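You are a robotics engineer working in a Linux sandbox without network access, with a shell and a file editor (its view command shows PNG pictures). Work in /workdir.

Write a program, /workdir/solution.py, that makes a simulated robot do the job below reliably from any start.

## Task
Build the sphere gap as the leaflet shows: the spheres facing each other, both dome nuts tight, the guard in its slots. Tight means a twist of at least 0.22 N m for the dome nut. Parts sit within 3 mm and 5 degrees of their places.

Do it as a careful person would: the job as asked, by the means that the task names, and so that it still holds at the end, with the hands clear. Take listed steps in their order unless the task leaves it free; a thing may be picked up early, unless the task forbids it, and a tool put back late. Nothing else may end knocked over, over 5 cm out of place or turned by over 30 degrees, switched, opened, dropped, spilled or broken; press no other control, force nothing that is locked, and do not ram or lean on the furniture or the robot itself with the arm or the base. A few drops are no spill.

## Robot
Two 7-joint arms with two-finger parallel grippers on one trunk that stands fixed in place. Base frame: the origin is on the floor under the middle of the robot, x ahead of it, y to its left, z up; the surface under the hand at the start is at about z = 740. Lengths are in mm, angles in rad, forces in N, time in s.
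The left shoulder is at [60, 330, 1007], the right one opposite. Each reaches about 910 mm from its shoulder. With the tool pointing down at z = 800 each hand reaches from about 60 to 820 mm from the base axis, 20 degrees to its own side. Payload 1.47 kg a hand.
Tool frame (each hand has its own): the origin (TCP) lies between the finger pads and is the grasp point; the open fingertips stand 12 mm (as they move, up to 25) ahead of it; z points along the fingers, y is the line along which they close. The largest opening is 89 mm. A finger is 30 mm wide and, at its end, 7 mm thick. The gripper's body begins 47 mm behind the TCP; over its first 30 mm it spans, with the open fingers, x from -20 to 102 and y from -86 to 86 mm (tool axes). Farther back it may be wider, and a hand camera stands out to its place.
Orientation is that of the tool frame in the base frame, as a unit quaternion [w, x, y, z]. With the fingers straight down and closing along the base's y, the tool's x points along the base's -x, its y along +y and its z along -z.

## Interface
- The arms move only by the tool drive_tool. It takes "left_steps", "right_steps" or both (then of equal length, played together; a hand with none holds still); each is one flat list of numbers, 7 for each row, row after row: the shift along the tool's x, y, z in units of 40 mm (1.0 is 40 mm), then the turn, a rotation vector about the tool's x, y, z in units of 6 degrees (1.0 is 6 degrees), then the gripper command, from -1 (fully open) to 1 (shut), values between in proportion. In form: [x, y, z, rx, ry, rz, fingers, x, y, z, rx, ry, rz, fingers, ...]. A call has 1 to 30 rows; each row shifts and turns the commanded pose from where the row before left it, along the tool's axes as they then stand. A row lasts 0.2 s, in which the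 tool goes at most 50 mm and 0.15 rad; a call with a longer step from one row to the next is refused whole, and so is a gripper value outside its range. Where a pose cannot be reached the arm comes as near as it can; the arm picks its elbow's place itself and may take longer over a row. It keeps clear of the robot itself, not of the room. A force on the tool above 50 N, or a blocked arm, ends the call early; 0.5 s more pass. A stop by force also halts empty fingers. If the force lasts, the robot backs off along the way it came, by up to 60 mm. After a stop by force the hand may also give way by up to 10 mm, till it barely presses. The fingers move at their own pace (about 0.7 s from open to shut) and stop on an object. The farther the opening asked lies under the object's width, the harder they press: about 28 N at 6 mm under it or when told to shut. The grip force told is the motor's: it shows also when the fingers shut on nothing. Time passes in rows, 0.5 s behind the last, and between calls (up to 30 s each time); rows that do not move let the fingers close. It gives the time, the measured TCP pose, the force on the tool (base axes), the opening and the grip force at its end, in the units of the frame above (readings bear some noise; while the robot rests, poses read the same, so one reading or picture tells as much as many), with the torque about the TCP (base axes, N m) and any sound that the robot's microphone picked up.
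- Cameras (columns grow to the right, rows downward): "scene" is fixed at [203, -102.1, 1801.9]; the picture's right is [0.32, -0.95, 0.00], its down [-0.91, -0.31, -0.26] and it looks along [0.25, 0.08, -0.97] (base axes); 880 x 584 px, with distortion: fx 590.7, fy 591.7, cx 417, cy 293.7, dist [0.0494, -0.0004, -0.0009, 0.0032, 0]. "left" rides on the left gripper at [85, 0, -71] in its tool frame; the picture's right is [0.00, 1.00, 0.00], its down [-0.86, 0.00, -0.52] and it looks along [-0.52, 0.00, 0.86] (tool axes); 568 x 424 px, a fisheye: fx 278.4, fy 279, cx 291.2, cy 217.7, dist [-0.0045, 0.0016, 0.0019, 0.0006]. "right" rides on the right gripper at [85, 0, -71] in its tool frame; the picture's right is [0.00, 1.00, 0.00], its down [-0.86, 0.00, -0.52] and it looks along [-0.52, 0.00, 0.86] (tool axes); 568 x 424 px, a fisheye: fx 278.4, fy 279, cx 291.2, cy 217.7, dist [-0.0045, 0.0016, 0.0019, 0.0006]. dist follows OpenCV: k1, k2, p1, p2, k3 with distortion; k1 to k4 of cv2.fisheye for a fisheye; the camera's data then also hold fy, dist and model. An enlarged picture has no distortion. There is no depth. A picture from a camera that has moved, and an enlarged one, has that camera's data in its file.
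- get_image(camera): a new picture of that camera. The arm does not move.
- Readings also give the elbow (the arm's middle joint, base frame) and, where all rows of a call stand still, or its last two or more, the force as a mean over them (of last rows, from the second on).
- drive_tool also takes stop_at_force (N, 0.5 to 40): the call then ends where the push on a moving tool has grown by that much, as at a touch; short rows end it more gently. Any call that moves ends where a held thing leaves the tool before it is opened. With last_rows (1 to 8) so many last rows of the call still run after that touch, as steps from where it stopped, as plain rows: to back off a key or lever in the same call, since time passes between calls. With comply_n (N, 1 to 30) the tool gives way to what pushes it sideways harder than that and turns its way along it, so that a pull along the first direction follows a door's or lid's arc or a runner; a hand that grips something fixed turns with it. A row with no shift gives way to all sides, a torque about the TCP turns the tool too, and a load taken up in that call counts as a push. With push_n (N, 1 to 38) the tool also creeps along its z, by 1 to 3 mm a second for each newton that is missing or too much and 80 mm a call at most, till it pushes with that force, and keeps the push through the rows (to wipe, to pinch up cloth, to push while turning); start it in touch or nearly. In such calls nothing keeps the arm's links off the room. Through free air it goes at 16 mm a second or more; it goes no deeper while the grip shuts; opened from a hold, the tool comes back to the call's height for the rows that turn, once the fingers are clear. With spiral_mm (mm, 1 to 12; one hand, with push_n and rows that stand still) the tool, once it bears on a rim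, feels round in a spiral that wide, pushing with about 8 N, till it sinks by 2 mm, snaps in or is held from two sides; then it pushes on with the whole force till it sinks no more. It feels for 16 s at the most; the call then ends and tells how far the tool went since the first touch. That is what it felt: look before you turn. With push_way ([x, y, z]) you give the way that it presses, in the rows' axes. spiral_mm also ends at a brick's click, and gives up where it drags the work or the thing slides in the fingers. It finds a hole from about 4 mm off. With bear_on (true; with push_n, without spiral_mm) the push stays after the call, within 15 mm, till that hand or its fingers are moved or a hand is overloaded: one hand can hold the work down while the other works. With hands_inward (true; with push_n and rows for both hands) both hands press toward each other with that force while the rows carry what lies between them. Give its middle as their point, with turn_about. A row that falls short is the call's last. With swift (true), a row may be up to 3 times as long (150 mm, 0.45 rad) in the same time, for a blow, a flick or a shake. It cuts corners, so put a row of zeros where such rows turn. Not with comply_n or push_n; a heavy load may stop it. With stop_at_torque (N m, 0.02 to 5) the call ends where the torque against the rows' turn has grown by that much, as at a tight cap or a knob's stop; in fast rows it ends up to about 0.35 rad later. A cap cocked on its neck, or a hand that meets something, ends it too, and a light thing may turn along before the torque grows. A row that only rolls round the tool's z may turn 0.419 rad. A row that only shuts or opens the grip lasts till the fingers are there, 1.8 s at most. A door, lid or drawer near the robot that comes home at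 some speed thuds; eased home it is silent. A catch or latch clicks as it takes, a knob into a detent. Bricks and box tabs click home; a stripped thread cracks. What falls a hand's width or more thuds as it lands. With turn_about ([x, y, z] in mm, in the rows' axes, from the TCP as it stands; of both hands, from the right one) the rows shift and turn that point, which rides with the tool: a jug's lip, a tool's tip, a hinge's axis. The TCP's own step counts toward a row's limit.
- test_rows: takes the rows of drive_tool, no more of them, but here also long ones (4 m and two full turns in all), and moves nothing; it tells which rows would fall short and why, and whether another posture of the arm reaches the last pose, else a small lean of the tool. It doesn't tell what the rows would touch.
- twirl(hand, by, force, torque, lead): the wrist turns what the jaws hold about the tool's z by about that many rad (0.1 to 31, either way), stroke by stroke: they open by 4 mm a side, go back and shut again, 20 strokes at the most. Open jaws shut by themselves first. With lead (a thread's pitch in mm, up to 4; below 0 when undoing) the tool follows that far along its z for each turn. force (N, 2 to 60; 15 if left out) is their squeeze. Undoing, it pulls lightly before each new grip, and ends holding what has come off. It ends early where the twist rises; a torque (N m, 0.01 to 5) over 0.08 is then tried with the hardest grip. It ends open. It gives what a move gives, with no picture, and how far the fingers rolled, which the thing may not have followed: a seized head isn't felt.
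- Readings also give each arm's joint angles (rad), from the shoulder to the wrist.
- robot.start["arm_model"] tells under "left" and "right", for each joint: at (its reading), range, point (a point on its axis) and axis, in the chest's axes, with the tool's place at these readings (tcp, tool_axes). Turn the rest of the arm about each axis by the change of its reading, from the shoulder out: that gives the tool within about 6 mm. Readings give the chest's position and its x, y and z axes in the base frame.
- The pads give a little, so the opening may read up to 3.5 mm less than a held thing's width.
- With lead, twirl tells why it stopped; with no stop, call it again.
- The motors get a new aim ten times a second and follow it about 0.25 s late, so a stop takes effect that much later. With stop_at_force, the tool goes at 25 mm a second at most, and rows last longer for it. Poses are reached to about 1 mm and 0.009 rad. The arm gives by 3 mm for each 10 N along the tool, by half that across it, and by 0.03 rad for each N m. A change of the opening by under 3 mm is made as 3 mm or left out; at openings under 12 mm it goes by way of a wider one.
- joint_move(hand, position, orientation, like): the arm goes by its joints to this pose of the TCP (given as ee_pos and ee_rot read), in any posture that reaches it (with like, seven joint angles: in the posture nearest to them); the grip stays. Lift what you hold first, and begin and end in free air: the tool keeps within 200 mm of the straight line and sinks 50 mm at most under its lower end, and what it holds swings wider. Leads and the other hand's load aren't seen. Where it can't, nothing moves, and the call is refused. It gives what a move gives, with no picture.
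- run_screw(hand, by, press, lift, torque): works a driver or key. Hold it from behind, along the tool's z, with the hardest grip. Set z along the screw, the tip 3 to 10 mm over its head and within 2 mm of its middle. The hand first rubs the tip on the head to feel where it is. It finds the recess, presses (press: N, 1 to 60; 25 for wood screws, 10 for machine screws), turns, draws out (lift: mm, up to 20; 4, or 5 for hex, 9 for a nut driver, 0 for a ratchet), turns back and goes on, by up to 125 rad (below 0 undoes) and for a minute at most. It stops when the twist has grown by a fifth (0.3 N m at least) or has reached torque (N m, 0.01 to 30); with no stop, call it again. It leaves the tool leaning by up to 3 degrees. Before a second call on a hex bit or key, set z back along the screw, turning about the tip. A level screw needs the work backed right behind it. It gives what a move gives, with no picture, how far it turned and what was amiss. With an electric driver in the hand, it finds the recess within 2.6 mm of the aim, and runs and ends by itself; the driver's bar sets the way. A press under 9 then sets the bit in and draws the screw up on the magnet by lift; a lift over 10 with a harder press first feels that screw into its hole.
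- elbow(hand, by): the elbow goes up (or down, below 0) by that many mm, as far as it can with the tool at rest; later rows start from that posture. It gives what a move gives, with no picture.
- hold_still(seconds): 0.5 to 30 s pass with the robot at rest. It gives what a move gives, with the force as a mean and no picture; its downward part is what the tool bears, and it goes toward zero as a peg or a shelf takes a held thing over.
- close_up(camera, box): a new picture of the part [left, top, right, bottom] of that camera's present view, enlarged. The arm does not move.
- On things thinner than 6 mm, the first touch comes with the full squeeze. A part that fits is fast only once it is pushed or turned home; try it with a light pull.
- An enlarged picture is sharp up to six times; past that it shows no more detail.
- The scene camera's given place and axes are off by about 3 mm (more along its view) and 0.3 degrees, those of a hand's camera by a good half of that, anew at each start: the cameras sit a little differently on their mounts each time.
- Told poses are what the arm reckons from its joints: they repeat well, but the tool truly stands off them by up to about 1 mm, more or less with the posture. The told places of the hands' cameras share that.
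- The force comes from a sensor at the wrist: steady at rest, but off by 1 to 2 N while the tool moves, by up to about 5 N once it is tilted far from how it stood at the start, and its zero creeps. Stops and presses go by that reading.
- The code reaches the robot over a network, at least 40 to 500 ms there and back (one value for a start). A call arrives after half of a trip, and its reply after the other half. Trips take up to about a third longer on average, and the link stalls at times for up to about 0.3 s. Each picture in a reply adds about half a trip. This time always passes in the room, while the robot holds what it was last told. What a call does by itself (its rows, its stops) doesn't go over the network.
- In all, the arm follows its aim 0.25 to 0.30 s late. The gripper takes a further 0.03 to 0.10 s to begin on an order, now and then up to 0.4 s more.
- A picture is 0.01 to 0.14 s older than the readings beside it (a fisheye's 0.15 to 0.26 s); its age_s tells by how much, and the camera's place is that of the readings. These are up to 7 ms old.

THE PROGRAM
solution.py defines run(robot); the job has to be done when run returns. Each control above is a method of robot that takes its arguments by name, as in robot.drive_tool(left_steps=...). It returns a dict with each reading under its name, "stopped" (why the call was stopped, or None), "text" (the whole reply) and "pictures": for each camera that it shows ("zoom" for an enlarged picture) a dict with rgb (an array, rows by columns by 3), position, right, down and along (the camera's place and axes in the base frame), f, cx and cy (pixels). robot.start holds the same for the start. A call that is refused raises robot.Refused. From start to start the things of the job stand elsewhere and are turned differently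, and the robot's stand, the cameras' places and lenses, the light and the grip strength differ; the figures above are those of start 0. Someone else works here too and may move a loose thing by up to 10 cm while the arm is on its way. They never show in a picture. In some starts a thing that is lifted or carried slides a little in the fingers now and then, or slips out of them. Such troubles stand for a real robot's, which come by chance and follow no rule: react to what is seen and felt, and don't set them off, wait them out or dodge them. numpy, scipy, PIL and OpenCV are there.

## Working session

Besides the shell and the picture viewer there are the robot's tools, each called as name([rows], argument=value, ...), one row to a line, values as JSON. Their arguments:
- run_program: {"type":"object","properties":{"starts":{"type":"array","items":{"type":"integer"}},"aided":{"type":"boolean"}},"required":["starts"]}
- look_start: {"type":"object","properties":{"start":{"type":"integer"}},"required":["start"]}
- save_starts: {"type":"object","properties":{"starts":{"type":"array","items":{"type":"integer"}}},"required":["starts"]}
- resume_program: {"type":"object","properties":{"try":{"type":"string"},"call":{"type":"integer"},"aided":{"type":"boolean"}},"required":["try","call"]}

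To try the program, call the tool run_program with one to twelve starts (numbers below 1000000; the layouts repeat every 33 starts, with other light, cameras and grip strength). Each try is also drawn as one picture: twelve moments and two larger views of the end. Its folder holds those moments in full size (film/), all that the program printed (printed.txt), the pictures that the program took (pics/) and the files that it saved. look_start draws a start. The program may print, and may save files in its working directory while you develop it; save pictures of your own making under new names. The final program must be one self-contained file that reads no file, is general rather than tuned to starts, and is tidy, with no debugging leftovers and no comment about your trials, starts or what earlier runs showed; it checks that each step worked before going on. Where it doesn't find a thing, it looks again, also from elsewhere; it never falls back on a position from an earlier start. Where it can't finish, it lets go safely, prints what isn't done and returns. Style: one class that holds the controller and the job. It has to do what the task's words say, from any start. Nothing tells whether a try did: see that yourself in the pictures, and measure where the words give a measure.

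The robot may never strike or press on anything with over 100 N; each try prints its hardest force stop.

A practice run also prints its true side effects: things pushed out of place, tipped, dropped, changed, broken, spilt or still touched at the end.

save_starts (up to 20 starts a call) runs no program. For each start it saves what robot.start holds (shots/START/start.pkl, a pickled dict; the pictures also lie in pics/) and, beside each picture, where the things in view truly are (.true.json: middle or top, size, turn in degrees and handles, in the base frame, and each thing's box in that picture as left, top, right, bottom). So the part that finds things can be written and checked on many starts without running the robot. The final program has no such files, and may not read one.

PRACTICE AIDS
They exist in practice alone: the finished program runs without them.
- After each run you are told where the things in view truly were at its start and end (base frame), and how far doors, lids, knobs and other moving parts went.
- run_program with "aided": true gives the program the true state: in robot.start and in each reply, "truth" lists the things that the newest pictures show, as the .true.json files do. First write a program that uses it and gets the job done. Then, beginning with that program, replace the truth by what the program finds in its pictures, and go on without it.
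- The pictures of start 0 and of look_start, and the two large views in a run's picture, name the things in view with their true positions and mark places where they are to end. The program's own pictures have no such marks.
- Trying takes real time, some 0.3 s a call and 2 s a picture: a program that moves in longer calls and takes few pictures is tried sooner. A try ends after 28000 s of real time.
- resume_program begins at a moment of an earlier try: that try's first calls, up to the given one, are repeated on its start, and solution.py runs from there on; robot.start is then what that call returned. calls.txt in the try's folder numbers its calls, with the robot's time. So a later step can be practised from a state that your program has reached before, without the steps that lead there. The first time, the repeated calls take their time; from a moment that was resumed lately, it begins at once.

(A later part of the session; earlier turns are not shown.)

```bash
cd /workdir/dev; wc -l *.py | tail -60; cat d_find.py
```

```text
    31 e2.py
    65 e3.py
   384 e_plan.py
   606 f_job.py
   101 hooks.py
    91 lib.py
    50 meas.py
    17 mont.py
    14 ov.py
    24 sm.py
     6 sub.py
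    13 t1.py
    36 t10.py
    32 t11.py
    11 t12.py
     8 t13.py
    32 t14.py
    18 t15.py
    17 t16.py
     6 t17.py
    26 t18.py
    15 t19.py
    22 t2.py
    11 t20.py
    23 t21.py
    25 t22.py
    13 t23.py
    16 t24.py
    11 t25.py
    17 t26.py
     6 t27.py
    24 t28.py
    12 t29.py
     8 t3.py
    19 t30.py
    33 t31.py
    33 t32.py
    10 t4.py
    34 t5.py
    14 t6.py
     4 t7.py
    12 t8.py
    13 t9.py
    11 vs.py
    33 x1.py
    20 x10.py
    17 x11.py
    23 x12.py
     8 x2.py
    29 x3.py
    19 x4.py
     6 x5.py
    13 x6.py
    17 x7.py
    16 x8.py
    19 x9.py
     1 xarm.py
    75 xc.py
    54 xlib.py
  3147 total


# ---------------------------------------------------------------- finding things by their paints

HAND = shape(hand_pieces(FULL_OPENING)[:-5], 6)


def grid(xs, ys, z=TABLE):
    return np.stack(np.meshgrid(xs, ys, [z]), -1).reshape(-1, 3).astype(float)


def table_tones(view, middle):
    """The tones that a view shows where the table should be."""
    ground = grid(middle[0] + np.arange(-180, 130, 8), middle[1] + np.arange(-280, 281, 8))
    return sampled(view.tones, pixels(view, ground[in_sight(view, ground)]))


def table_tint(views, middle):
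    """The commonest tint on the table: the colour cast of the camera that took the views."""
    tints = np.concatenate([table_tones(view, middle)[:, 1:] for view in views])
    tint = np.median(tints, 0)
    for width in (0.2, 0.1, 0.05, 0.03, 0.02):
        tint = np.average(tints, 0, np.exp(-0.5 * (length(tints - tint) / width) ** 2) + 1e-12)
    return tint


def covered(view, points, pieces):
    """The pixels within the outline of each group of points."""
    mask = np.zeros(view.valid.shape, np.uint8)
    places = np.clip(pixels(view, points), -3000, 3000).astype(np.int32)
    for piece in np.unique(pieces):
        cv2.fillConvexPoly(mask, cv2.convexHull(places[pieces == piece]), 1)
    return cv2.dilate(mask, np.ones((3, 3), np.uint8)) > 0


def read_paints(view, tint, middle):
    """Notes for each pixel of a view how likely it shows each paint."""
    tones = table_tones(view, middle)
    grey = tones[length(tones[:, 1:] - tint) < 0.04, 0]
    level = np.median(grey if len(grey) > 20 else view.tones[..., 0])
    light, red, yellow = np.moveaxis(view.tones - np.float32([level, *tint]), -1, 0)
    odds = []
    for mean, spread, a, b, along, across in PAINTS.values():
        cos, sin = (float(f(np.arctan2(b, a))) for f in (np.cos, np.sin))
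        miss = (((light - mean) / spread) ** 2 + (((red - a) * cos + (yellow - b) * sin) / along) ** 2
                + (((yellow - b) * cos - (red - a) * sin) / across) ** 2)
        odds.append((1 + miss / 8) ** -5.5 / (spread * along * across) ** 0.7)
    odds = np.array(odds)
    view.paints = np.float16(odds / (odds.sum(0) + 2))
    view.claimed = np.full(light.shape, 0.15, np.float32)
    view.open = view.valid * ~covered(view, carry(view.tool, HAND.skin), HAND.parts)
    across, down = (cv2.Sobel(view.tones, -1, *order) / 4 for order in ((1, 0), (0, 1)))
    steps = np.array([((across * np.cos(angle) + down * np.sin(angle)) ** 2).sum(-1)
                      for angle in np.arange(8) * np.pi / 8], np.float32)
    steps = steps / (steps + view.faint ** 2) * (steps / (steps.max(0) + 1e-9)) ** 3
    view.steps = np.float16([cv2.GaussianBlur(step, (0, 0), 0.8) for step in steps])


def claim(thing, views):
    """Marks the pixels that a thing explains, so that they speak for no other thing."""
    model = thing.shape
    points = carry(thing.frame, model.skin)
    for view in views:
        rim = np.zeros(view.open.size, np.uint8)
        rim[cells(view, pixels(view, outline(model, thing.frame, view).places))] = 1
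        view.steps[:, cv2.dilate(rim.reshape(view.open.shape), np.ones((3, 3), np.uint8)) > 0] *= 0.3
        for paint in np.unique(model.paints):
            chosen = model.paints == paint
            mask = covered(view, points[chosen], model.parts[chosen])
            if thing.kind == "leaflet" or thing.fixed and thing.kind in ("post", "electrode", "nut"):
                view.open[mask] *= 0.2
                view.claimed[mask] = np.maximum(view.claimed[mask], 0.6 * view.paints[1:, mask].max(0))
            else:
                view.claimed[mask] = np.maximum(view.claimed[mask], view.paints[paint][mask])


def cells(view, places):
    """The running numbers of the pixels at these places."""
    height, width = view.open.shape
    return (np.clip(places[..., 1] + 0.5, 0, height - 1).astype(np.int32) * width
            + np.clip(places[..., 0] + 0.5, 0, width - 1).astype(np.int32))


def likeness(model, frames, views, stride=1, edges=0.7):
    """How well the paints and the edges of a thing in each of many poses agree with the views."""
    probes, frames = model.probes, frames.astype(np.float32)
    points, paints = carry(frames, probes.places[::stride]), probes.paints[::stride]
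    gain, weight = 0.0, 0.015 * len(paints) * len(views)
    met, count = 0.0, 5.0 * len(views)
    for view in views:
        rays = np.einsum("nk,nkj->nj", view.camera[:3, 3] - points.mean(1), frames[:, :3, :3])
        sides, at = (rays @ SIDES.T).argmax(1), cells(view, pixels(view, points))
        share = probes.weights[sides, ::stride] * view.open.take(at)
        fresh = view.paints.take(paints * view.open.size + at) - view.claimed.take(at)
        gain += (share * np.maximum(fresh, np.where(share > 0, -0.15, 0))).sum(1)
        weight += np.maximum(share, 0).sum(1)
        if edges:
            inner, outer = np.split(pixels(view, carry(frames, probes.rims[sides])), 2, axis=1)
            ways = np.round(np.arctan2(*(outer - inner).T[::-1]).T * 8 / np.pi).astype(np.int32) % 8
            at = cells(view, inner)
            met += (view.open.take(at) * view.steps.take(ways * view.open.size + at)).sum(1)
            count += view.open.take(at).sum(1)
    return gain / weight + edges * met / count


def shaken(known, frames, steps):
    """Poses shifted and turned about the thing's plainest spot."""
    pivots = poses(carry(frames, np.array([known.spot]))[:, 0], (0, 0, 0))
    return pivots @ poses(steps[:, :3], steps[:, 3:]) @ inverse(pivots) @ frames


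def climbed(known, model, frame, views, boldness=1.0):
    """The pose nearby with the best likeness; on the way the thing is tried turned all round."""
    chance, frames, tries = np.random.default_rng(0), frame[None], np.arange(72)
    for scale in (0.8, None, 0.5, 0.3, None, 0.4, 0.2, 0.1):
        steps = (scale or 0.15) * boldness * chance.normal(size=(72, 6)) * known.spread
        if scale:
            parents = frames[tries % len(frames)]
        else:
            axis = UP if known.round else frames[0, :3, 2]
            parents = shaken(known, frames[:1], np.outer(tries * known.swing, np.r_[0, 0, 0, axis]))
        frames = np.r_[frames, shaken(known, parents, steps)]
        lowest = carry(frames, model.skin[::9])[..., 2].min(1)
        scores = likeness(model, frames, views, 2) - 0.03 * np.maximum(TABLE - 1 - lowest, 0)
        frames = frames[np.argsort(-scores)[:5]]
    return frames[0]


def candidates(kind, places, views, count):
    """The most promising poses of a kind of thing that rests at one of the places, best first."""
    model, known, chance, found = SHAPES[kind], KINDS[kind], np.random.default_rng(0), []
    for rest, yaws in known.rests:
        rest = pose(-carry(rest, model.middle[None])[0] * (1, 1, 0)) @ rest
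        frames = poses(places, (0, 0, 0)) @ np.array([spin("z", yaw) @ rest for yaw in yaws])[:, None]
        scores = np.concatenate([likeness(model, row, views, 9, 0) for row in frames])
        frames = frames.reshape(-1, 4, 4)[np.argsort(-scores)[:400]]
        frames = np.tile(frames, (4, 1, 1))
        frames = shaken(known, frames, 0.6 * chance.normal(size=(len(frames), 6)) * known.spread)
        scores, middles = likeness(model, frames, views, 4), carry(frames, model.middle[None])[:, 0]
        for _ in range(count):
            best = scores.argmax()
            found.append(climbed(known, model, frames[best], views))
            scores[length(middles - middles[best]) < 2.5 * known.step] -= 0.15
    return np.array(found)[np.argsort(-likeness(model, np.array(found), views))]


def habits(step, spread, rests, spot=0, swing=5, round=False):
    """How a kind of thing is looked for: the grid's step, the spread of trials, the ways it rests
    (tilt, roll, height, yaws) and the place of its plainest spot along its axis."""
    return Record(step=step, spread=np.array(spread), spot=(0, 0, spot), swing=np.radians(swing), round=round,
                  rests=[(raised(spin("y", tilt) @ spin("z", roll), height), range(*yaws))
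                         for tilt, roll, height, yaws in rests])


KINDS = {
    "base": habits(16, (8, 8, 0, 0, 0, 0.1), [(0, 0, 0, (0, 180, 12))], swing=0),
    "leaflet": habits(24, (12, 30, 0, 0, 0, 0.06), [(30, -90, 0, (-40, 41, 8))], swing=0),
    "holder": habits(24, (12, 12, 0, 0, 0, 0.12), [(0, 0, 0, (0, 360, 15))], swing=180),
    "guard": habits(14, (7, 7, 2, 0, 0, 0.15), [
        (0, 0, 0, (0, 180, 15)), (90, 90, 34, (0, 360, 20)), (90, 0, 40, (0, 360, 20))], spot=84),
    "post": habits(16, (7, 7, 7, 0.15, 0.15, 0.2), [
        (0, 0, 4, (0, 180, 45)), (90, 45, 22, (0, 360, 24)), (50, 45, 6, (0, 360, 30))], spot=104),
    "electrode": habits(16, (7, 7, 7, 0.12, 0.12, 0.15), [
        (86, 0, 18, (0, 360, 20)), (90, 0, 34, (0, 360, 20))], spot=50, round=True),
    "nut": habits(10, (5, 5, 4, 0, 0, 0), [(0, 0, 3, (1,))], spot=10, round=True),
}


def painted(views, middle):
    for hand in HANDS:
        mine = [view for view in views if view.side == hand]
        tint = table_tint(mine, middle)
        for view in mine:
            read_paints(view, tint, middle)
    return views
```

```bash
cd /workdir/dev; cat f_job.py
```

```text
# ---------------------------------------------------------------- the robot and its job

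# Tours of the hands over the bench: ahead of the base's middle, aside of it, and the hand's yaw.
SURVEY = ((-110, 170, 15), (-60, 190, 100), (50, 160, 185), (-20, 260, 275))
WIDER_SURVEY = ((-60, 240, 40), (10, 290, 125), (70, 260, 180), (-60, 210, 255))
REST_POSTURE = (0.15, -0.7, -0.2, 2.3, -0.15, 1.5, 1.9)
FIRM_TWIST, LEAST_TWIST, PITCH, NUT_TURNS, STROKE = 0.33, 0.26, 1.5, 3, 255
ATTEMPTS, IDLE_ATTEMPTS, ENOUGH_EDGES = 16, 4, 0.28


class SphereGapBuilder:
    """Drives the robot through the job. A step that goes wrong raises RuntimeError, upon which
    the hands are freed, the bench is looked at anew and the work goes on from what is found."""

    def __init__(self, robot):
        self.robot, self.state = robot, dict(robot.start)
        chest = pose(self.state["chest position"])
        chest[:3, :3] = np.transpose(self.state["chest axes"])
        self.arms = {}
        for hand in HANDS:
            model = self.state["arm_model"][hand]
            tool = pose(model["tcp"])
            tool[:3, :3] = np.transpose(model["tool_axes"])
            self.arms[hand] = Record(points=np.array(model["point"]), axes=unit(np.array(model["axis"])), chest=chest,
                                     zero=np.array(model["at"]), range=np.array(model["range"]), tool=tool)
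        self.opening = dict.fromkeys(HANDS, FULL_OPENING)
        self.mounts, self.lenses = {}, {}
        self.base, self.things, self.views = None, [], []
        self.load, self.care, self.tried = None, 1.0, []

    # ------------------------------------------------------------ controller

    def call(self, name, **arguments):
        try:
            reply = getattr(self.robot, name)(**arguments)
        except self.robot.Refused as refusal:
            raise RuntimeError(f"{name} was refused: {refusal}") from refusal
        self.state.update(reply)
        return reply

    def tool(self, hand):
        w, x, y, z = self.state[hand + "_ee_rot"]
        return pose(self.state[hand + "_ee_pos"], Rotation.from_quat([x, y, z, w]).as_rotvec())

    def joints(self, hand):
        return np.array(self.state[hand + "_joint angles"])

    def width(self, hand):
        return float(self.state[hand + "_gripper_width"])

    def flat(self, hand, rows):
        """Rows of shifts (mm) and turns (degrees) as the robot takes them."""
        fingers = np.full(len(rows), 1 - 2 * self.opening[hand] / FULL_OPENING)
        return np.c_[np.array(rows) / (40, 40, 40, 6, 6, 6), fingers].ravel().tolist()

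    def in_reach(self, hand, legs):
        """Asks the robot whether a hand can go these legs from where it is."""
        path = [way.path[round(quarter * (len(way.path) - 1) / 4)] for way in legs for quarter in range(1, 5)]
        try:
            reply = self.robot.test_rows(**{hand + "_steps": self.flat(hand, rows_along(np.array([self.tool(hand), *path])))})
        except self.robot.Refused:
            return False
        return "fall short" not in reply["text"]

    def drive(self, rows, **options):
        """Plays rows for each hand. Gives why they were stopped."""
        for first in range(0, max(map(len, rows.values())), 30):
            chunk = {hand + "_steps": self.flat(hand, steps[first:first + 30]) for hand, steps in rows.items()}
            stopped = self.call("drive_tool", **chunk, **options)["stopped"]
            if stopped:
                return stopped
        return None

    def glide(self, goals, step=45.0, turn=8.0, **options):
        """Moves hands straight to their goals, by at most step mm and turn degrees a row."""
        def rows(hand, count):
            return rows_along(between(self.tool(hand), goals[hand], np.linspace(0, 1, count + 1), laps[hand]))

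        laps = {hand: best_leg(self.arms[hand], self.joints(hand), self.tool(hand), goals[hand]).laps for hand in goals}
        needed = max((length(rows(hand, 40).reshape(-1, 2, 3)) / (step, turn)).max() for hand in goals)
        return self.drive({hand: rows(hand, 1 + int(40 * needed)) for hand in goals}, **options)

    def move(self, hand, goal, step=45.0, turn=8.0, exact=False, **options):
        """A move through free air; nothing may stop it."""
        for _ in range(3 if exact else 1):
            miss = inverse(self.tool(hand)) @ goal
            if length(miss[:3, 3]) < 0.2 and length(turn_of(miss)) < 0.003:
                return
            stopped = self.glide({hand: goal}, step, turn, **options)
            if stopped:
                raise RuntimeError(f"the {hand} hand was stopped: {stopped}")
        if length(self.tool(hand)[:3, 3] - goal[:3, 3]) > 8:
            raise RuntimeError(f"the {hand} hand fell short of its goal")

    def travel(self, hand, legs):
        for way in legs:
            self.move(hand, way.end)

    def unwind(self, hand):
        """Takes a resting arm back to its usual posture, from which the elbow strays with the moves."""
        if np.abs(self.joints(hand) - REST_POSTURE).max() > 0.4:
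            with suppress(RuntimeError):
                self.call("joint_move", hand=hand, position=self.state[hand + "_ee_pos"],
                          orientation=self.state[hand + "_ee_rot"], like=list(REST_POSTURE))

    def set_fingers(self, hand, opening):
        self.opening[hand] = min(opening, FULL_OPENING)
        self.drive({hand: np.zeros((2, 6))})

    def look(self, hand, point=None, radius=0.0):
        """A view from a hand's camera: the whole one, or enlarged round a point if that is in it."""
        if point is None:
            picture = self.call("get_image", camera=hand)["pictures"][hand]
        else:
            lens = self.lenses[hand]
            lens.camera = self.tool(hand) @ lens.offset
            middle = pixels(lens, point[None])[0]
            half = max(40.0, lens.focus[0] * np.arctan(radius / length(point - lens.camera[:3, 3])))
            box = np.clip([middle - half, middle + half], 0, lens.size).astype(int)
            if np.ptp(box, axis=0).min() < half:
                return None
            picture = self.call("close_up", camera=hand, box=box.ravel().tolist())["pictures"]["zoom"]
        view = make_view(picture, self.tool(hand), self.width(hand))
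        view.camera, view.side = view.told @ self.mounts.get(hand, np.eye(4)), hand
        view.screens = [self.hand_body(other) for other in HANDS if other != hand]
        if point is None:
            self.lenses[hand] = Record(focus=view.focus, centre=view.centre, lens=view.lens,
                                       size=view.valid.shape[::-1], offset=inverse(view.tool) @ view.told)
        return view

    # ------------------------------------------------------------ knowing the bench

    def hand_body(self, hand):
        """A hand as a thing that hides others and has to be kept clear of."""
        return thing("hand", self.tool(hand), True, Record(opaque=packed(hand_pieces(self.width(hand))), cloud=HAND.cloud))

    def others(self, *left_out):
        return [item for item in self.things if not any(item is one for one in left_out)]

    def scene(self, hand, *left_out):
        return scenery(self.others(*left_out) + [thing("next bench", self.base.frame, True)]
                       + [self.hand_body(other) for other in HANDS if other != hand], self.care)

    def tour(self, middle, stations, zoom=False):
        """Takes both hands through poses round a middle. Gives the whole and the enlarged views."""
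        wide, close = [], []
        for number, station in enumerate(stations):
            self.glide({hand: resting_pose(hand, middle, self.arms[hand], *station) for hand in HANDS})
            wide += [self.look(hand) for hand in HANDS]
            if zoom and number % 2 == 0:
                close += [self.look(hand, middle + 20 * UP, 135) for hand in HANDS]
        return wide, [view for view in close if view]

    def find_base(self):
        """Finds the base, and from it how the cameras sit. Gives the views of the tour round it."""
        places, middle = grid(np.arange(300, 760, 16), np.arange(-320, 321, 16)), np.array([510.0, 0.0, TABLE])
        views, _ = self.tour(middle, ((-110, 200, 20),))
        for stations in (((-30, 170, 60),), SURVEY[1:]):
            views += self.tour(middle, stations)[0]
            frames = candidates("base", places, painted(views, middle), 3)
            if likeness(SHAPES["base"], frames[:1], views)[0] > 0.4:
                break
        middle = frames[0, :3, 3]
        views, close = self.tour(middle, SURVEY, zoom=True)
        frames = candidates("base", places, painted(views, middle), 3)
        if likeness(SHAPES["base"], frames[:1], views)[0] < 0.35:
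            raise RuntimeError("the base is not to be found")
        frame = fitted(SHAPES["base"], frames[0], views, (), 6, (8, 8, 0.1, 1e-3, 1e-3, 0.1))[0]
        frame = frame @ spin("z", 180 * (frame[1, 0] < 0))
        found = []
        for hand in HANDS:
            mine = [[view for view in group if view.side == hand] for group in (views, close)]
            self.mounts[hand], seen = camera_mount(frame, *mine)
            found.append(inverse(frame) @ seen)
            for view in mine[0]:
                view.camera = view.told @ self.mounts[hand]
        shift, turn = np.mean([(off[:3, 3], turn_of(off)) for off in found], 0)
        frame = frame @ pose(shift, turn)
        self.base = thing("base", pose((*frame[:2, 3], TABLE), turn_of(frame) * UP), True)
        return views

    def survey(self, stations):
        """Looks at the whole bench from all round and finds each thing on it."""
        views = self.tour(self.base.frame[:3, 3], stations)[0] if self.base else self.find_base()
        self.glide({hand: resting_pose(hand, self.base.frame[:3, 3], self.arms[hand]) for hand in HANDS})
        for hand in HANDS:
            self.unwind(hand)
        self.things = things_in(painted(views, self.base.frame[:3, 3]), self.base, self.things)
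        for view in views:
            view.paints = view.steps = None
        self.views = views
        for part in [item for item in self.things if not item.fixed]:
            for seat in open_seats(part.kind, self.base, self.things):
                if sits(part, seat.frame, 3):
                    self.check_seated(part, seat)
            if not part.fixed and part.kind != "electrode" and tilt_of(part.frame[:3, 2]) > 8:
                part.views = self.close_ups(part, HANDS)
                part.frame = studied(part, views, self.others(part))

    def glance(self):
        """Makes sure that the loose parts still are where they were."""
        views = [self.look(hand) for hand in HANDS]
        for part in [item for item in self.things if not item.fixed]:
            if not self.shows(part, views, 3) and not self.shows(part, self.close_ups(part, HANDS), 3):
                raise RuntimeError(f"a {part.kind} has moved")

    def shows(self, part, views, reach):
        slack = (1, 1, 1, 0.01, 0.01, 0.01)
        return fitted(part.shape, part.frame, views, self.others(part), reach, slack, pose(middle_of(part)))[1] > ENOUGH_EDGES

    def close_ups(self, part, hands):
        views = [self.look(hand, middle_of(part), length(part.shape.half) + 14) for hand in hands]
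        return [view for view in views if view]

    def views_against(self, bearer, part):
        """Both hands' views of a part, each set right by the bearer that it shows too."""
        views = []
        point = (middle_of(part) + part.frame[:3, 3]) / 2
        for eye in HANDS:
            view = self.look(eye, point, max(55.0, length(part.shape.half) + 10))
            if view:
                seen, met = fitted(bearer.shape, bearer.frame, [view], self.others(bearer), 4,
                                   (2, 2, 0.2, 1e-3, 1e-3, 1e-3), pose(point))
                if met > ENOUGH_EDGES:
                    shift = bearer.frame @ inverse(seen)
                    view.camera, view.tool = shift @ view.camera, shift @ view.tool
                    views.append(view)
        return views

    # ------------------------------------------------------------ choosing the next move

    def plan(self, part, places, seating, *ignored):
        """The best way for either hand to take a part to one of the places, or None."""
        options = []
        for hand, arm in self.arms.items():
            mine = [place for place in places if self.on_side(hand, place.frame[:3, 3])]
            if not mine or not self.on_side(hand, middle_of(part)):
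                continue
            scene, best = self.scene(hand, part, *ignored), np.inf
            across = max(-HANDS[hand] * (middle_of(part) - self.base.frame[:3, 3])[1], 0) / 100
            grips = picks(part, scene, seating, tilt_of(mine[0].frame[:3, 2]))
            for grip in [grip for grip in grips if within_reach(arm, part.frame @ grip.tool)][:40]:
                grip.cost += 2.5 * sum(close_by(part.frame @ grip.tool, tool) for tool in self.tried)
                for option in set_downs(arm, part, grip, mine, scene, 24 if grip.cost < best else 3):
                    best = min(best, grip.cost + option.cost)
                    options.append(Record(hand=hand, part=part, grip=grip, option=option, scene=scene, seating=seating,
                                          cost=grip.cost + option.cost + across))
        fetched = {}
        for plan in sorted(options, key=lambda plan: plan.cost)[:120]:
            arm, key = self.arms[plan.hand], id(plan.grip)
            if key not in fetched:
                fetched[key] = fetching(arm, self.joints(plan.hand), self.tool(plan.hand), part, plan.grip,
                                        plan.scene, self.scene(plan.hand, *ignored))
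            plan.legs = fetched[key]
            onward = plan.legs and carrying(arm, plan.legs[-1].joints, part, plan.grip, plan.option, plan.scene)
            if onward and self.in_reach(plan.hand, plan.legs + onward):
                return plan
        return None

    def on_side(self, hand, point):
        return HANDS[hand] * (point - self.base.frame[:3, 3])[1] > -225

    def plan_aside(self, part, onward=lambda: True, lean=None):
        """A plan to rest a part on a free spot, such that the onward plan can then be made."""
        places, kept = parking(part, self.base, self.things, lean), part.frame
        for _ in range(10):
            plan = self.plan(part, places, False)
            if plan is None:
                break
            part.frame = plan.option.frame
            fits, part.frame = onward(), kept
            if fits:
                return plan
            places = [place for place in places
                      if length((place.frame - plan.option.frame)[:3] @ (0, 0, 100, 1)) > 75]
        return None

    def plan_righting(self, part):
        """A plan to stand a fallen part up, at once or by way of a better spot to lie on.
        A nut may be let go with a lean, from which it rights itself."""
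< truncated lines 283-317 >
...r part in fallen:
            for other in sorted(loose, key=lambda other: nearness(other, [part]))[:3]:
                if other is not part:
                    yield self.plan_aside(other, partial(self.plan_righting, part))

    def next_plan(self, kind):
        """What to move next in order to get a part of this kind into its seat."""
        places = open_seats(kind, self.base, self.things)
        loose = sorted((item for item in self.things if places and not item.fixed), key=lambda item: nearness(item, places))
        for planner, self.care in product((self.plan_rescue, self.plan_progress), (1.0, 0.4)):
            for plan in filter(None, planner(kind, places, loose)):
                return plan
        raise RuntimeError(f"no {kind} can be brought to its seat")

    # ------------------------------------------------------------ handling

    def confirm(self, hand, part, reach):
        """Looks at a part from close by. Gives how far it was from where it was thought to be."""
        fresh, before = self.close_ups(part, [hand]), part.frame
        part.views = part.views[-2:] + fresh
        if part.kind == "nut" and fresh and reach > 5:
            part.frame = way_up(part, fresh[0], self.others(part))
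        lean = 0.003 if tilt_of(part.frame[:3, 2]) < 1 else 0.04
        rise = 0.1 if lean < 0.01 and part.frame[2, 3] < TABLE + 1 else 2.0
        part.frame, _ = fitted(part.shape, part.frame, part.views + self.views * (len(part.views) < 2),
                               self.others(part), reach, (3, 3, rise, lean, lean, 0.1), pose(middle_of(part)))
        settle(part)
        if not self.shows(part, fresh, 2):
            raise RuntimeError(f"the {part.kind} is not where it was")
        return length(carry(part.frame, part.shape.cloud) - carry(before, part.shape.cloud)).max()

    def pick(self, plan):
        """Takes hold of the plan's part. Gives False if a close look calls for a new plan."""
        hand, part, grip = plan.hand, plan.part, plan.grip
        self.opening[hand] = grip.opening
        self.travel(hand, plan.legs[:-1])
        if self.confirm(hand, part, 6) > 6:
            return False
        goal = part.frame @ grip.tool
        self.tried.append(goal)
        self.move(hand, backed(goal, 45), 20)
        self.move(hand, goal, 5, stop_at_force=6)
        self.confirm(hand, part, 4)
        self.move(hand, part.frame @ grip.tool, 5, exact=True)
        self.set_fingers(hand, 0)
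        if not -4 < self.width(hand) - grip.width < 2.5:
            self.set_fingers(hand, grip.opening)
            raise RuntimeError(f"the fingers did not close on the {part.kind}")
        part.views = []
        self.load = Record(hand=hand, part=part, grip=Record(**{**vars(grip), "tool": inverse(part.frame) @ self.tool(hand)}))
        return True

    def carry_to(self, option):
        """Lifts the load and takes it over its place."""
        hand, part, grip = self.load.hand, self.load.part, self.load.grip
        part.frame = self.tool(hand) @ inverse(grip.tool)
        legs = carrying(self.arms[hand], self.joints(hand), part, grip, option, self.scene(hand, part))
        if not legs:
            raise RuntimeError(f"there is no way for the {part.kind}")
        self.move(hand, legs[0].end, 15)
        self.move(hand, legs[1].end, 25, 6)

    def sight_load(self, bearer):
        """Measures how the load sits in the fingers, against the bearer if there is one."""
        hand, part, grip = self.load.hand, self.load.part, self.load.grip
        part.frame, tool = self.tool(hand) @ inverse(grip.tool), self.tool(hand)
        if abs(self.width(hand) - grip.width) > 5:
            raise RuntimeError(f"the {part.kind} has left the fingers")
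        views = self.views_against(bearer, part) if bearer else self.close_ups(part, HANDS)
        pivot = tool @ pose(UP * (tip_lead(grip.width) - grip.depth))
        slack = (1.5, 1.5, 2, 0.003, 0.01, 0.003) if part.kind == "nut" else (4, 1.5, 4, 0.01, 0.15, 0.01)
        for chosen in (views, [view for view in views if view.side == hand]):
            frame, met = max((fitted(part.shape, raised(part.frame, -slid), chosen, self.others(part), 7, slack, pivot)
                              for slid in (0, 5, 10)), key=lambda trial: trial[1])
            if met > ENOUGH_EDGES:
                break
        else:
            raise RuntimeError(f"the {part.kind} is not to be made out in the fingers")
        change = length(carry(frame, part.shape.cloud) - carry(part.frame, part.shape.cloud)).max()
        part.frame, grip.tool = frame, inverse(frame) @ tool
        return change

    def lower(self, frame, height, force):
        """Lowers the load from a height over a pose till it bears. Gives how far above it is then."""
        hand, part, grip = self.load.hand, self.load.part, self.load.grip
        goal = frame @ grip.tool
        self.move(hand, raised(goal, height), 5, 4, exact=True, stop_at_force=10)
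        self.glide({hand: raised(goal, -7)}, 1.5, stop_at_force=force)
        part.frame = self.tool(hand) @ inverse(grip.tool)
        return self.tool(hand)[2, 3] - goal[2, 3]

    def insert(self, option):
        """Puts the load into its seat, feeling round if it catches on the rim."""
        hand, part, grip = self.load.hand, self.load.part, self.load.grip
        entry, bearer = ENTRY[part.kind], option.place.bearer
        self.sight_load(bearer)
        over = option.frame @ grip.tool
        self.move(hand, raised(over, max(self.tool(hand)[2, 3] - over[2, 3], entry + 10)), 12, 4)
        shifts = [(0, 0)] * 2 + [(size * np.cos(way), size * np.sin(way)) for size, count in ((1.0, 4), (2.0, 8))
                                 for way in np.arange(count) * 2 * np.pi / count]
        for number, shift in enumerate(shifts):
            self.move(hand, raised(option.frame @ grip.tool, entry + 6), 12, 4, exact=True)
            if number in (0, 1, 6):
                self.sight_load(bearer)
            if self.lower(pose((*shift, 0)) @ option.frame, entry + 4, 5 if part.kind == "electrode" else 7) < 2.2:
                return
            self.move(hand, raised(self.tool(hand), entry + 6 - (part.frame[2, 3] - option.frame[2, 3])), 8)
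        raise RuntimeError(f"the {part.kind} does not go into its seat")

    def put_down(self, option):
        self.sight_load(None)
        if self.lower(option.frame, 10, 3) > 6:
            raise RuntimeError(f"the {self.load.part.kind} does not get down to the table")

    def let_go(self):
        hand, self.load = self.load.hand, None
        self.set_fingers(hand, self.width(hand) + 12)
        self.move(hand, backed(self.tool(hand), HOVER), 15)

    def withdraw(self, hand):
        """Takes an empty hand to its place of rest."""
        tool, rest = self.tool(hand), resting_pose(hand, self.base.frame[:3, 3], self.arms[hand])
        legs = route(self.arms[hand], self.joints(hand), tool, rest, [(hand_solids(self.opening[hand], FULL_OPENING), np.eye(4))],
                     self.scene(hand), height=TRAVEL_HEIGHT)
        self.glide({hand: legs[0].end if legs else raised(tool, max(TRAVEL_HEIGHT - tool[2, 3], 0))})
        self.opening[hand] = FULL_OPENING
        self.move(hand, rest)
        self.unwind(hand)

    def check_seated(self, part, seat):
        """Measures a part against its bearer, and notes whether it sits in its seat."""
        lean = 0.003 if part.kind == "nut" else 0.03
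        part.frame, met = fitted(part.shape, part.frame, self.views_against(seat.bearer, part), self.others(part),
                                 5, (2, 2, 2, lean, lean, 0.05), pose(middle_of(part)))
        part.fixed = met > ENOUGH_EDGES and sits(part, seat.frame, 1.6 if part.kind == "nut" else 1)
        return part.fixed

    def carry_out(self, plan):
        hand, part = plan.hand, plan.part
        if not self.pick(plan):
            return self.withdraw(hand)
        self.carry_to(plan.option)
        if plan.seating:
            self.insert(plan.option)
            self.let_go()
            if not self.check_seated(part, plan.option.place):
                raise RuntimeError(f"the {part.kind} is not in its seat")
        else:
            self.put_down(plan.option)
            self.let_go()
            settle(part)
            part.views = self.close_ups(part, HANDS)
            self.confirm(hand, part, 8)
        return self.withdraw(hand)

    # ------------------------------------------------------------ tightening

    def twist(self, hand):
        """The torque with which the hand tightens."""
        return float(self.state[hand + "_wrist_torque"][2])

    def roll(self, hand, degrees, step, lead=0.0, **options):
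        count = 1 + int(0.999 * abs(degrees) / step)
        return self.drive({hand: [(0, 0, lead * degrees / count / 360, 0, 0, degrees / count)] * count}, **options)

    def grip_nut(self, hand, nut, yaw, height):
        """Rolls the open hand back to a yaw, with its fingertips that high over the nut's seat, and grips."""
        self.roll(hand, -((yaw - np.degrees(lean_and_yaw(self.tool(hand))[1]) + 20) % 360 - 20), 22)
        self.move(hand, over_nut(nut, yaw, height), 5, stop_at_force=8)
        self.move(hand, over_nut(nut, yaw, height), 5, stop_at_force=8)
        free = self.twist(hand)
        self.set_fingers(hand, 0)
        if abs(self.width(hand) - NUT_WIDTH) > 4:
            self.set_fingers(hand, NUT_OPENING)
            raise RuntimeError("the fingers did not close on the nut")
        return free

    def tighten(self, nut):
        """Runs a nut down its stud, stroke by stroke above the electrode, then pulls it tight
        in a deeper grip with the fingers at both sides of the electrode."""
        hand = "left" if (nut.frame[:3, 3] - self.base.frame[:3, 3])[1] > 0 else "right"
        arm, self.opening[hand] = self.arms[hand], NUT_OPENING
        way = nut.frame[:3, 3] - carry(arm.chest, arm.points[:1])[0]
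        first = np.degrees(np.arctan2(way[1], way[0])) + 315
        across = first - 30 - (first - 30 - np.degrees(np.arctan2(*self.base.frame[1::-1, 0]))) % 180
        legs = route(arm, self.joints(hand), self.tool(hand), over_nut(nut, first - 110, 50),
                     [(hand_solids(NUT_WIDTH, FULL_OPENING), np.eye(4))], self.scene(hand), height=TRAVEL_HEIGHT)
        if not legs:
            raise RuntimeError("there is no way to the nut")
        self.travel(hand, legs)
        views = self.close_ups(nut, [hand])
        if views and tilt_of(way_up(nut, views[0], self.others(nut))[:3, 2]) > 20:
            nut.frame, nut.fixed = way_up(nut, views[0], self.others(nut)), False
            return self.withdraw(hand)
        self.move(hand, over_nut(nut, first, 40))
        nut.frame, met = fitted(nut.shape, nut.frame, views + self.close_ups(nut, [hand]), self.others(nut),
                                4, (2, 2, 2, 0.003, 0.003, 0.003))
        if met < ENOUGH_EDGES:
            raise RuntimeError("the nut is not on its stud")
        for stroke in range(8):
            self.grip_nut(hand, nut, first, 9)
            bears = self.roll(hand, STROKE, 12 if stroke < NUT_TURNS * 360 // STROKE else 4, PITCH, stop_at_torque=0.1)
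            self.set_fingers(hand, NUT_OPENING)
            if bears:
                self.move(hand, over_nut(nut, across + 15, 10))
                nut.tight = self.pull_tight(hand, self.grip_nut(hand, nut, across + 15, 4))
                self.set_fingers(hand, NUT_OPENING)
                self.move(hand, backed(self.tool(hand), HOVER if nut.tight else 8), 15)
            if nut.tight:
                return self.withdraw(hand)
        raise RuntimeError("the nut does not come tight")

    def pull_tight(self, hand, free):
        """Turns on by small steps till the twist is firm, then eases the post back in its socket."""
        most = 0.0
        for _ in range(20):
            self.roll(hand, 1.5, 1.5, PITCH)
            most = max(most, self.twist(hand) - free)
            if most > FIRM_TWIST:
                break
        for _ in range(4):
            self.roll(hand, -1, 1)
            if self.twist(hand) - free < 0.03:
                break
        self.roll(hand, -1.5, 1.5)
        return most > LEAST_TWIST

    # ------------------------------------------------------------ the job

    def still_to_do(self):
        """The first step that is not done, or None."""
        for kind, count in STEPS.items():
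            seated = [part for part in self.things if part.kind == kind and part.fixed]
            if kind == "nut" and not all(nut.tight for nut in seated):
                return "tighten"
            if len(seated) < count:
                return kind
        return None

    def work(self):
        """Does the steps that are left, in their order."""
        for number in range(24):
            step = self.still_to_do()
            if step is None:
                return
            if number:
                self.glance()
            if step == "tighten":
                self.tighten(next(part for part in self.things if part.kind == "nut" and part.fixed and not part.tight))
            else:
                self.carry_out(self.next_plan(step))

    def free_hands(self):
        """After a mishap: sets down what is still held and takes both hands out of the way."""
        if self.load and abs(self.width(self.load.hand) - self.load.grip.width) < 5:
            hand, part, grip = self.load.hand, self.load.part, self.load.grip
            part.frame, scene = self.tool(hand) @ inverse(grip.tool), self.scene(hand, part)
            with suppress(RuntimeError):
                for option in set_downs(self.arms[hand], part, grip, parking(part, self.base, self.things), scene, 90, 30):
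                    if carrying(self.arms[hand], self.joints(hand), part, grip, option, scene):
                        self.carry_to(option)
                        break
            with suppress(RuntimeError):
                self.glide({hand: raised(self.tool(hand), TABLE - self.tool(hand)[2, 3])}, 3, stop_at_force=3)
        if self.load:
            with suppress(RuntimeError):
                self.let_go()
        for hand in 2 * list(HANDS) if self.base else ():
            with suppress(RuntimeError):
                self.withdraw(hand)

    def build(self):
        idle = 0
        for _ in range(ATTEMPTS):
            grips = len(self.tried)
            try:
                self.survey(WIDER_SURVEY if idle % 2 else SURVEY)
                self.work()
            except RuntimeError as trouble:
                print(f"Trouble: {trouble}.")
                self.free_hands()
            idle = idle + 1 if len(self.tried) == grips else 0
            if idle == IDLE_ATTEMPTS or not self.still_to_do():
                break
        left = self.still_to_do()
        print(f"Not finished: the step '{left}' and those after it are not done." if left else "The sphere gap is built.")


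def run(robot):
    SphereGapBuilder(robot).build()
```

```bash
cd /workdir/dev; sed -n 280,320p f_job.py; grep -n "def " c_see.py d_find.py; ls *.py | head -30; cat build.py
```

```text
    def plan_righting(self, part):
        """A plan to stand a fallen part up, at once or by way of a better spot to lie on.
        A nut may be let go with a lean, from which it rights itself."""
        def at_once():
            return self.plan_aside(part) or part.kind == "nut" and self.plan_aside(part, lean=SELF_RIGHTING)

        return at_once() or self.plan_aside(part, at_once, NUT_RESTS[1] if part.kind == "nut" else 90)

    def gets_stranded(self, part):
        """Whether the parts that go in before it would leave no good grip on a part."""
        built = [item for item in self.things if item.fixed and item.kind == "post"]
        for kind in ("post", "electrode", "nut"):
            built += [thing(kind, seat.frame, True) for seat in open_seats(kind, self.base, built)]
        scene = scenery(built)
        if any(gaps(part.shape.solids, raised(part.frame, lift), scene)[:-1].min() < 5 for lift in range(0, 150, 8)):
            return True
        scene = scenery(built + [item for item in self.things if item.kind not in STEPS])
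        return min([grip.cost for grip in picks(part, scene, True, 90 * (part.kind == "electrode"))], default=np.inf) > 7

    def plan_rescue(self, kind, places, loose):
        """Before the posts go in: a plan to clear away a part that they would hem in."""
        for part in loose:
            if kind == "post" != part.kind and nearness(part, places) < 100 and self.gets_stranded(part):
                yield self.plan_aside(part)

    def plan_progress(self, kind, places, loose):
        """Plans to seat a part or else to stand it up, to make room round it or to grip it anew."""
        wanted = [part for part in loose if part.kind == kind]
        fallen = [part for part in wanted if kind != "electrode" and tilt_of(part.frame[:3, 2]) > 20]
        for part in wanted:
            yield self.plan(part, places, True)
        for part in fallen:
            yield self.plan_righting(part)
        for part in wanted:
            for other in sorted(loose, key=lambda other: nearness(other, places + [part]))[:4]:
                if other is part or self.plan(part, places, True, other):
                    yield self.plan_aside(other, partial(self.plan, part, places, True))
        for part in fallen:
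            for other in sorted(loose, key=lambda other: nearness(other, [part]))[:3]:
                if other is not part:
                    yield self.plan_aside(other, partial(self.plan_righting, part))
c_see.py:5:def pixels(view, points):
c_see.py:20:def sampled(image, places):
c_see.py:28:def in_sight(view, points, others=()):
c_see.py:39:def outline(model, frame, view, others=()):
c_see.py:47:def edge_marks(model, frame, view, others, reach):
c_see.py:71:def pulled(line, moved, width):
c_see.py:80:def levers(line, frame):
c_see.py:87:def fitted(model, frame, views, others=(), reach=6.0, slack=(10, 10, 10, 0.2, 0.2, 0.2), pivot=None):
c_see.py:113:def camera_mount(base, wide_views, base_views):
c_see.py:137:def tip_lead(opening):
c_see.py:142:def hand_pieces(opening):
c_see.py:159:def make_view(picture, tool, opening):
d_find.py:8:def grid(xs, ys, z=TABLE):
d_find.py:12:def table_tones(view, middle):
d_find.py:18:def table_tint(views, middle):
d_find.py:27:def covered(view, points, pieces):
d_find.py:36:def read_paints(view, tint, middle):
d_find.py:59:def claim(thing, views):
d_find.py:77:def cells(view, places):
d_find.py:84:def likeness(model, frames, views, stride=1, edges=0.7):
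d_find.py:106:def shaken(known, frames, steps):
d_find.py:112:def climbed(known, model, frame, views, boldness=1.0):
d_find.py:129:def candidates(kind, places, views, count):
d_find.py:147:def habits(step, spread, rests, spot=0, swing=5, round=False):
d_find.py:169:def painted(views, middle):
a_geom.py
b_model.py
build.py
c_see.py
col.py
d_find.py
dims.py
e1.py
e2.py
e3.py
e_plan.py
f_job.py
hooks.py
lib.py
meas.py
mont.py
ov.py
sm.py
sub.py
t1.py
t10.py
t11.py
t12.py
t13.py
t14.py
t15.py
t16.py
t17.py
t18.py
t19.py
import glob,sys
src=''.join(open(f).read() for f in sorted(glob.glob('/workdir/dev/[a-z]_*.py')))
if 'final' in sys.argv:
    src=src.replace(', rgb=picture["rgb"])',')')
else:
    src+='\n'+open('/workdir/dev/xarm.py').read()+'\n'+open('/workdir/dev/hooks.py').read()
    for a in sys.argv[1:]: src+='\n'+open('/workdir/dev/'+a).read()
compile(src,'solution.py','exec'); open('/workdir/solution.py','w').write(src); print(len(src.splitlines()),'lines')
```

```bash
cd /workdir/dev; ls ?_*.py; grep -n "def way_up" *.py; sed -n 168,300p d_find.py; wc -l ?_*.py
```

```text
a_geom.py
b_model.py
c_see.py
d_find.py
e_plan.py
f_job.py
e_plan.py:114:def way_up(nut, view, others):

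def painted(views, middle):
    for hand in HANDS:
        mine = [view for view in views if view.side == hand]
        tint = table_tint(mine, middle)
        for view in mine:
            read_paints(view, tint, middle)
    return views
  130 a_geom.py
  223 b_model.py
  176 c_see.py
  175 d_find.py
  384 e_plan.py
  606 f_job.py
 1694 total
```

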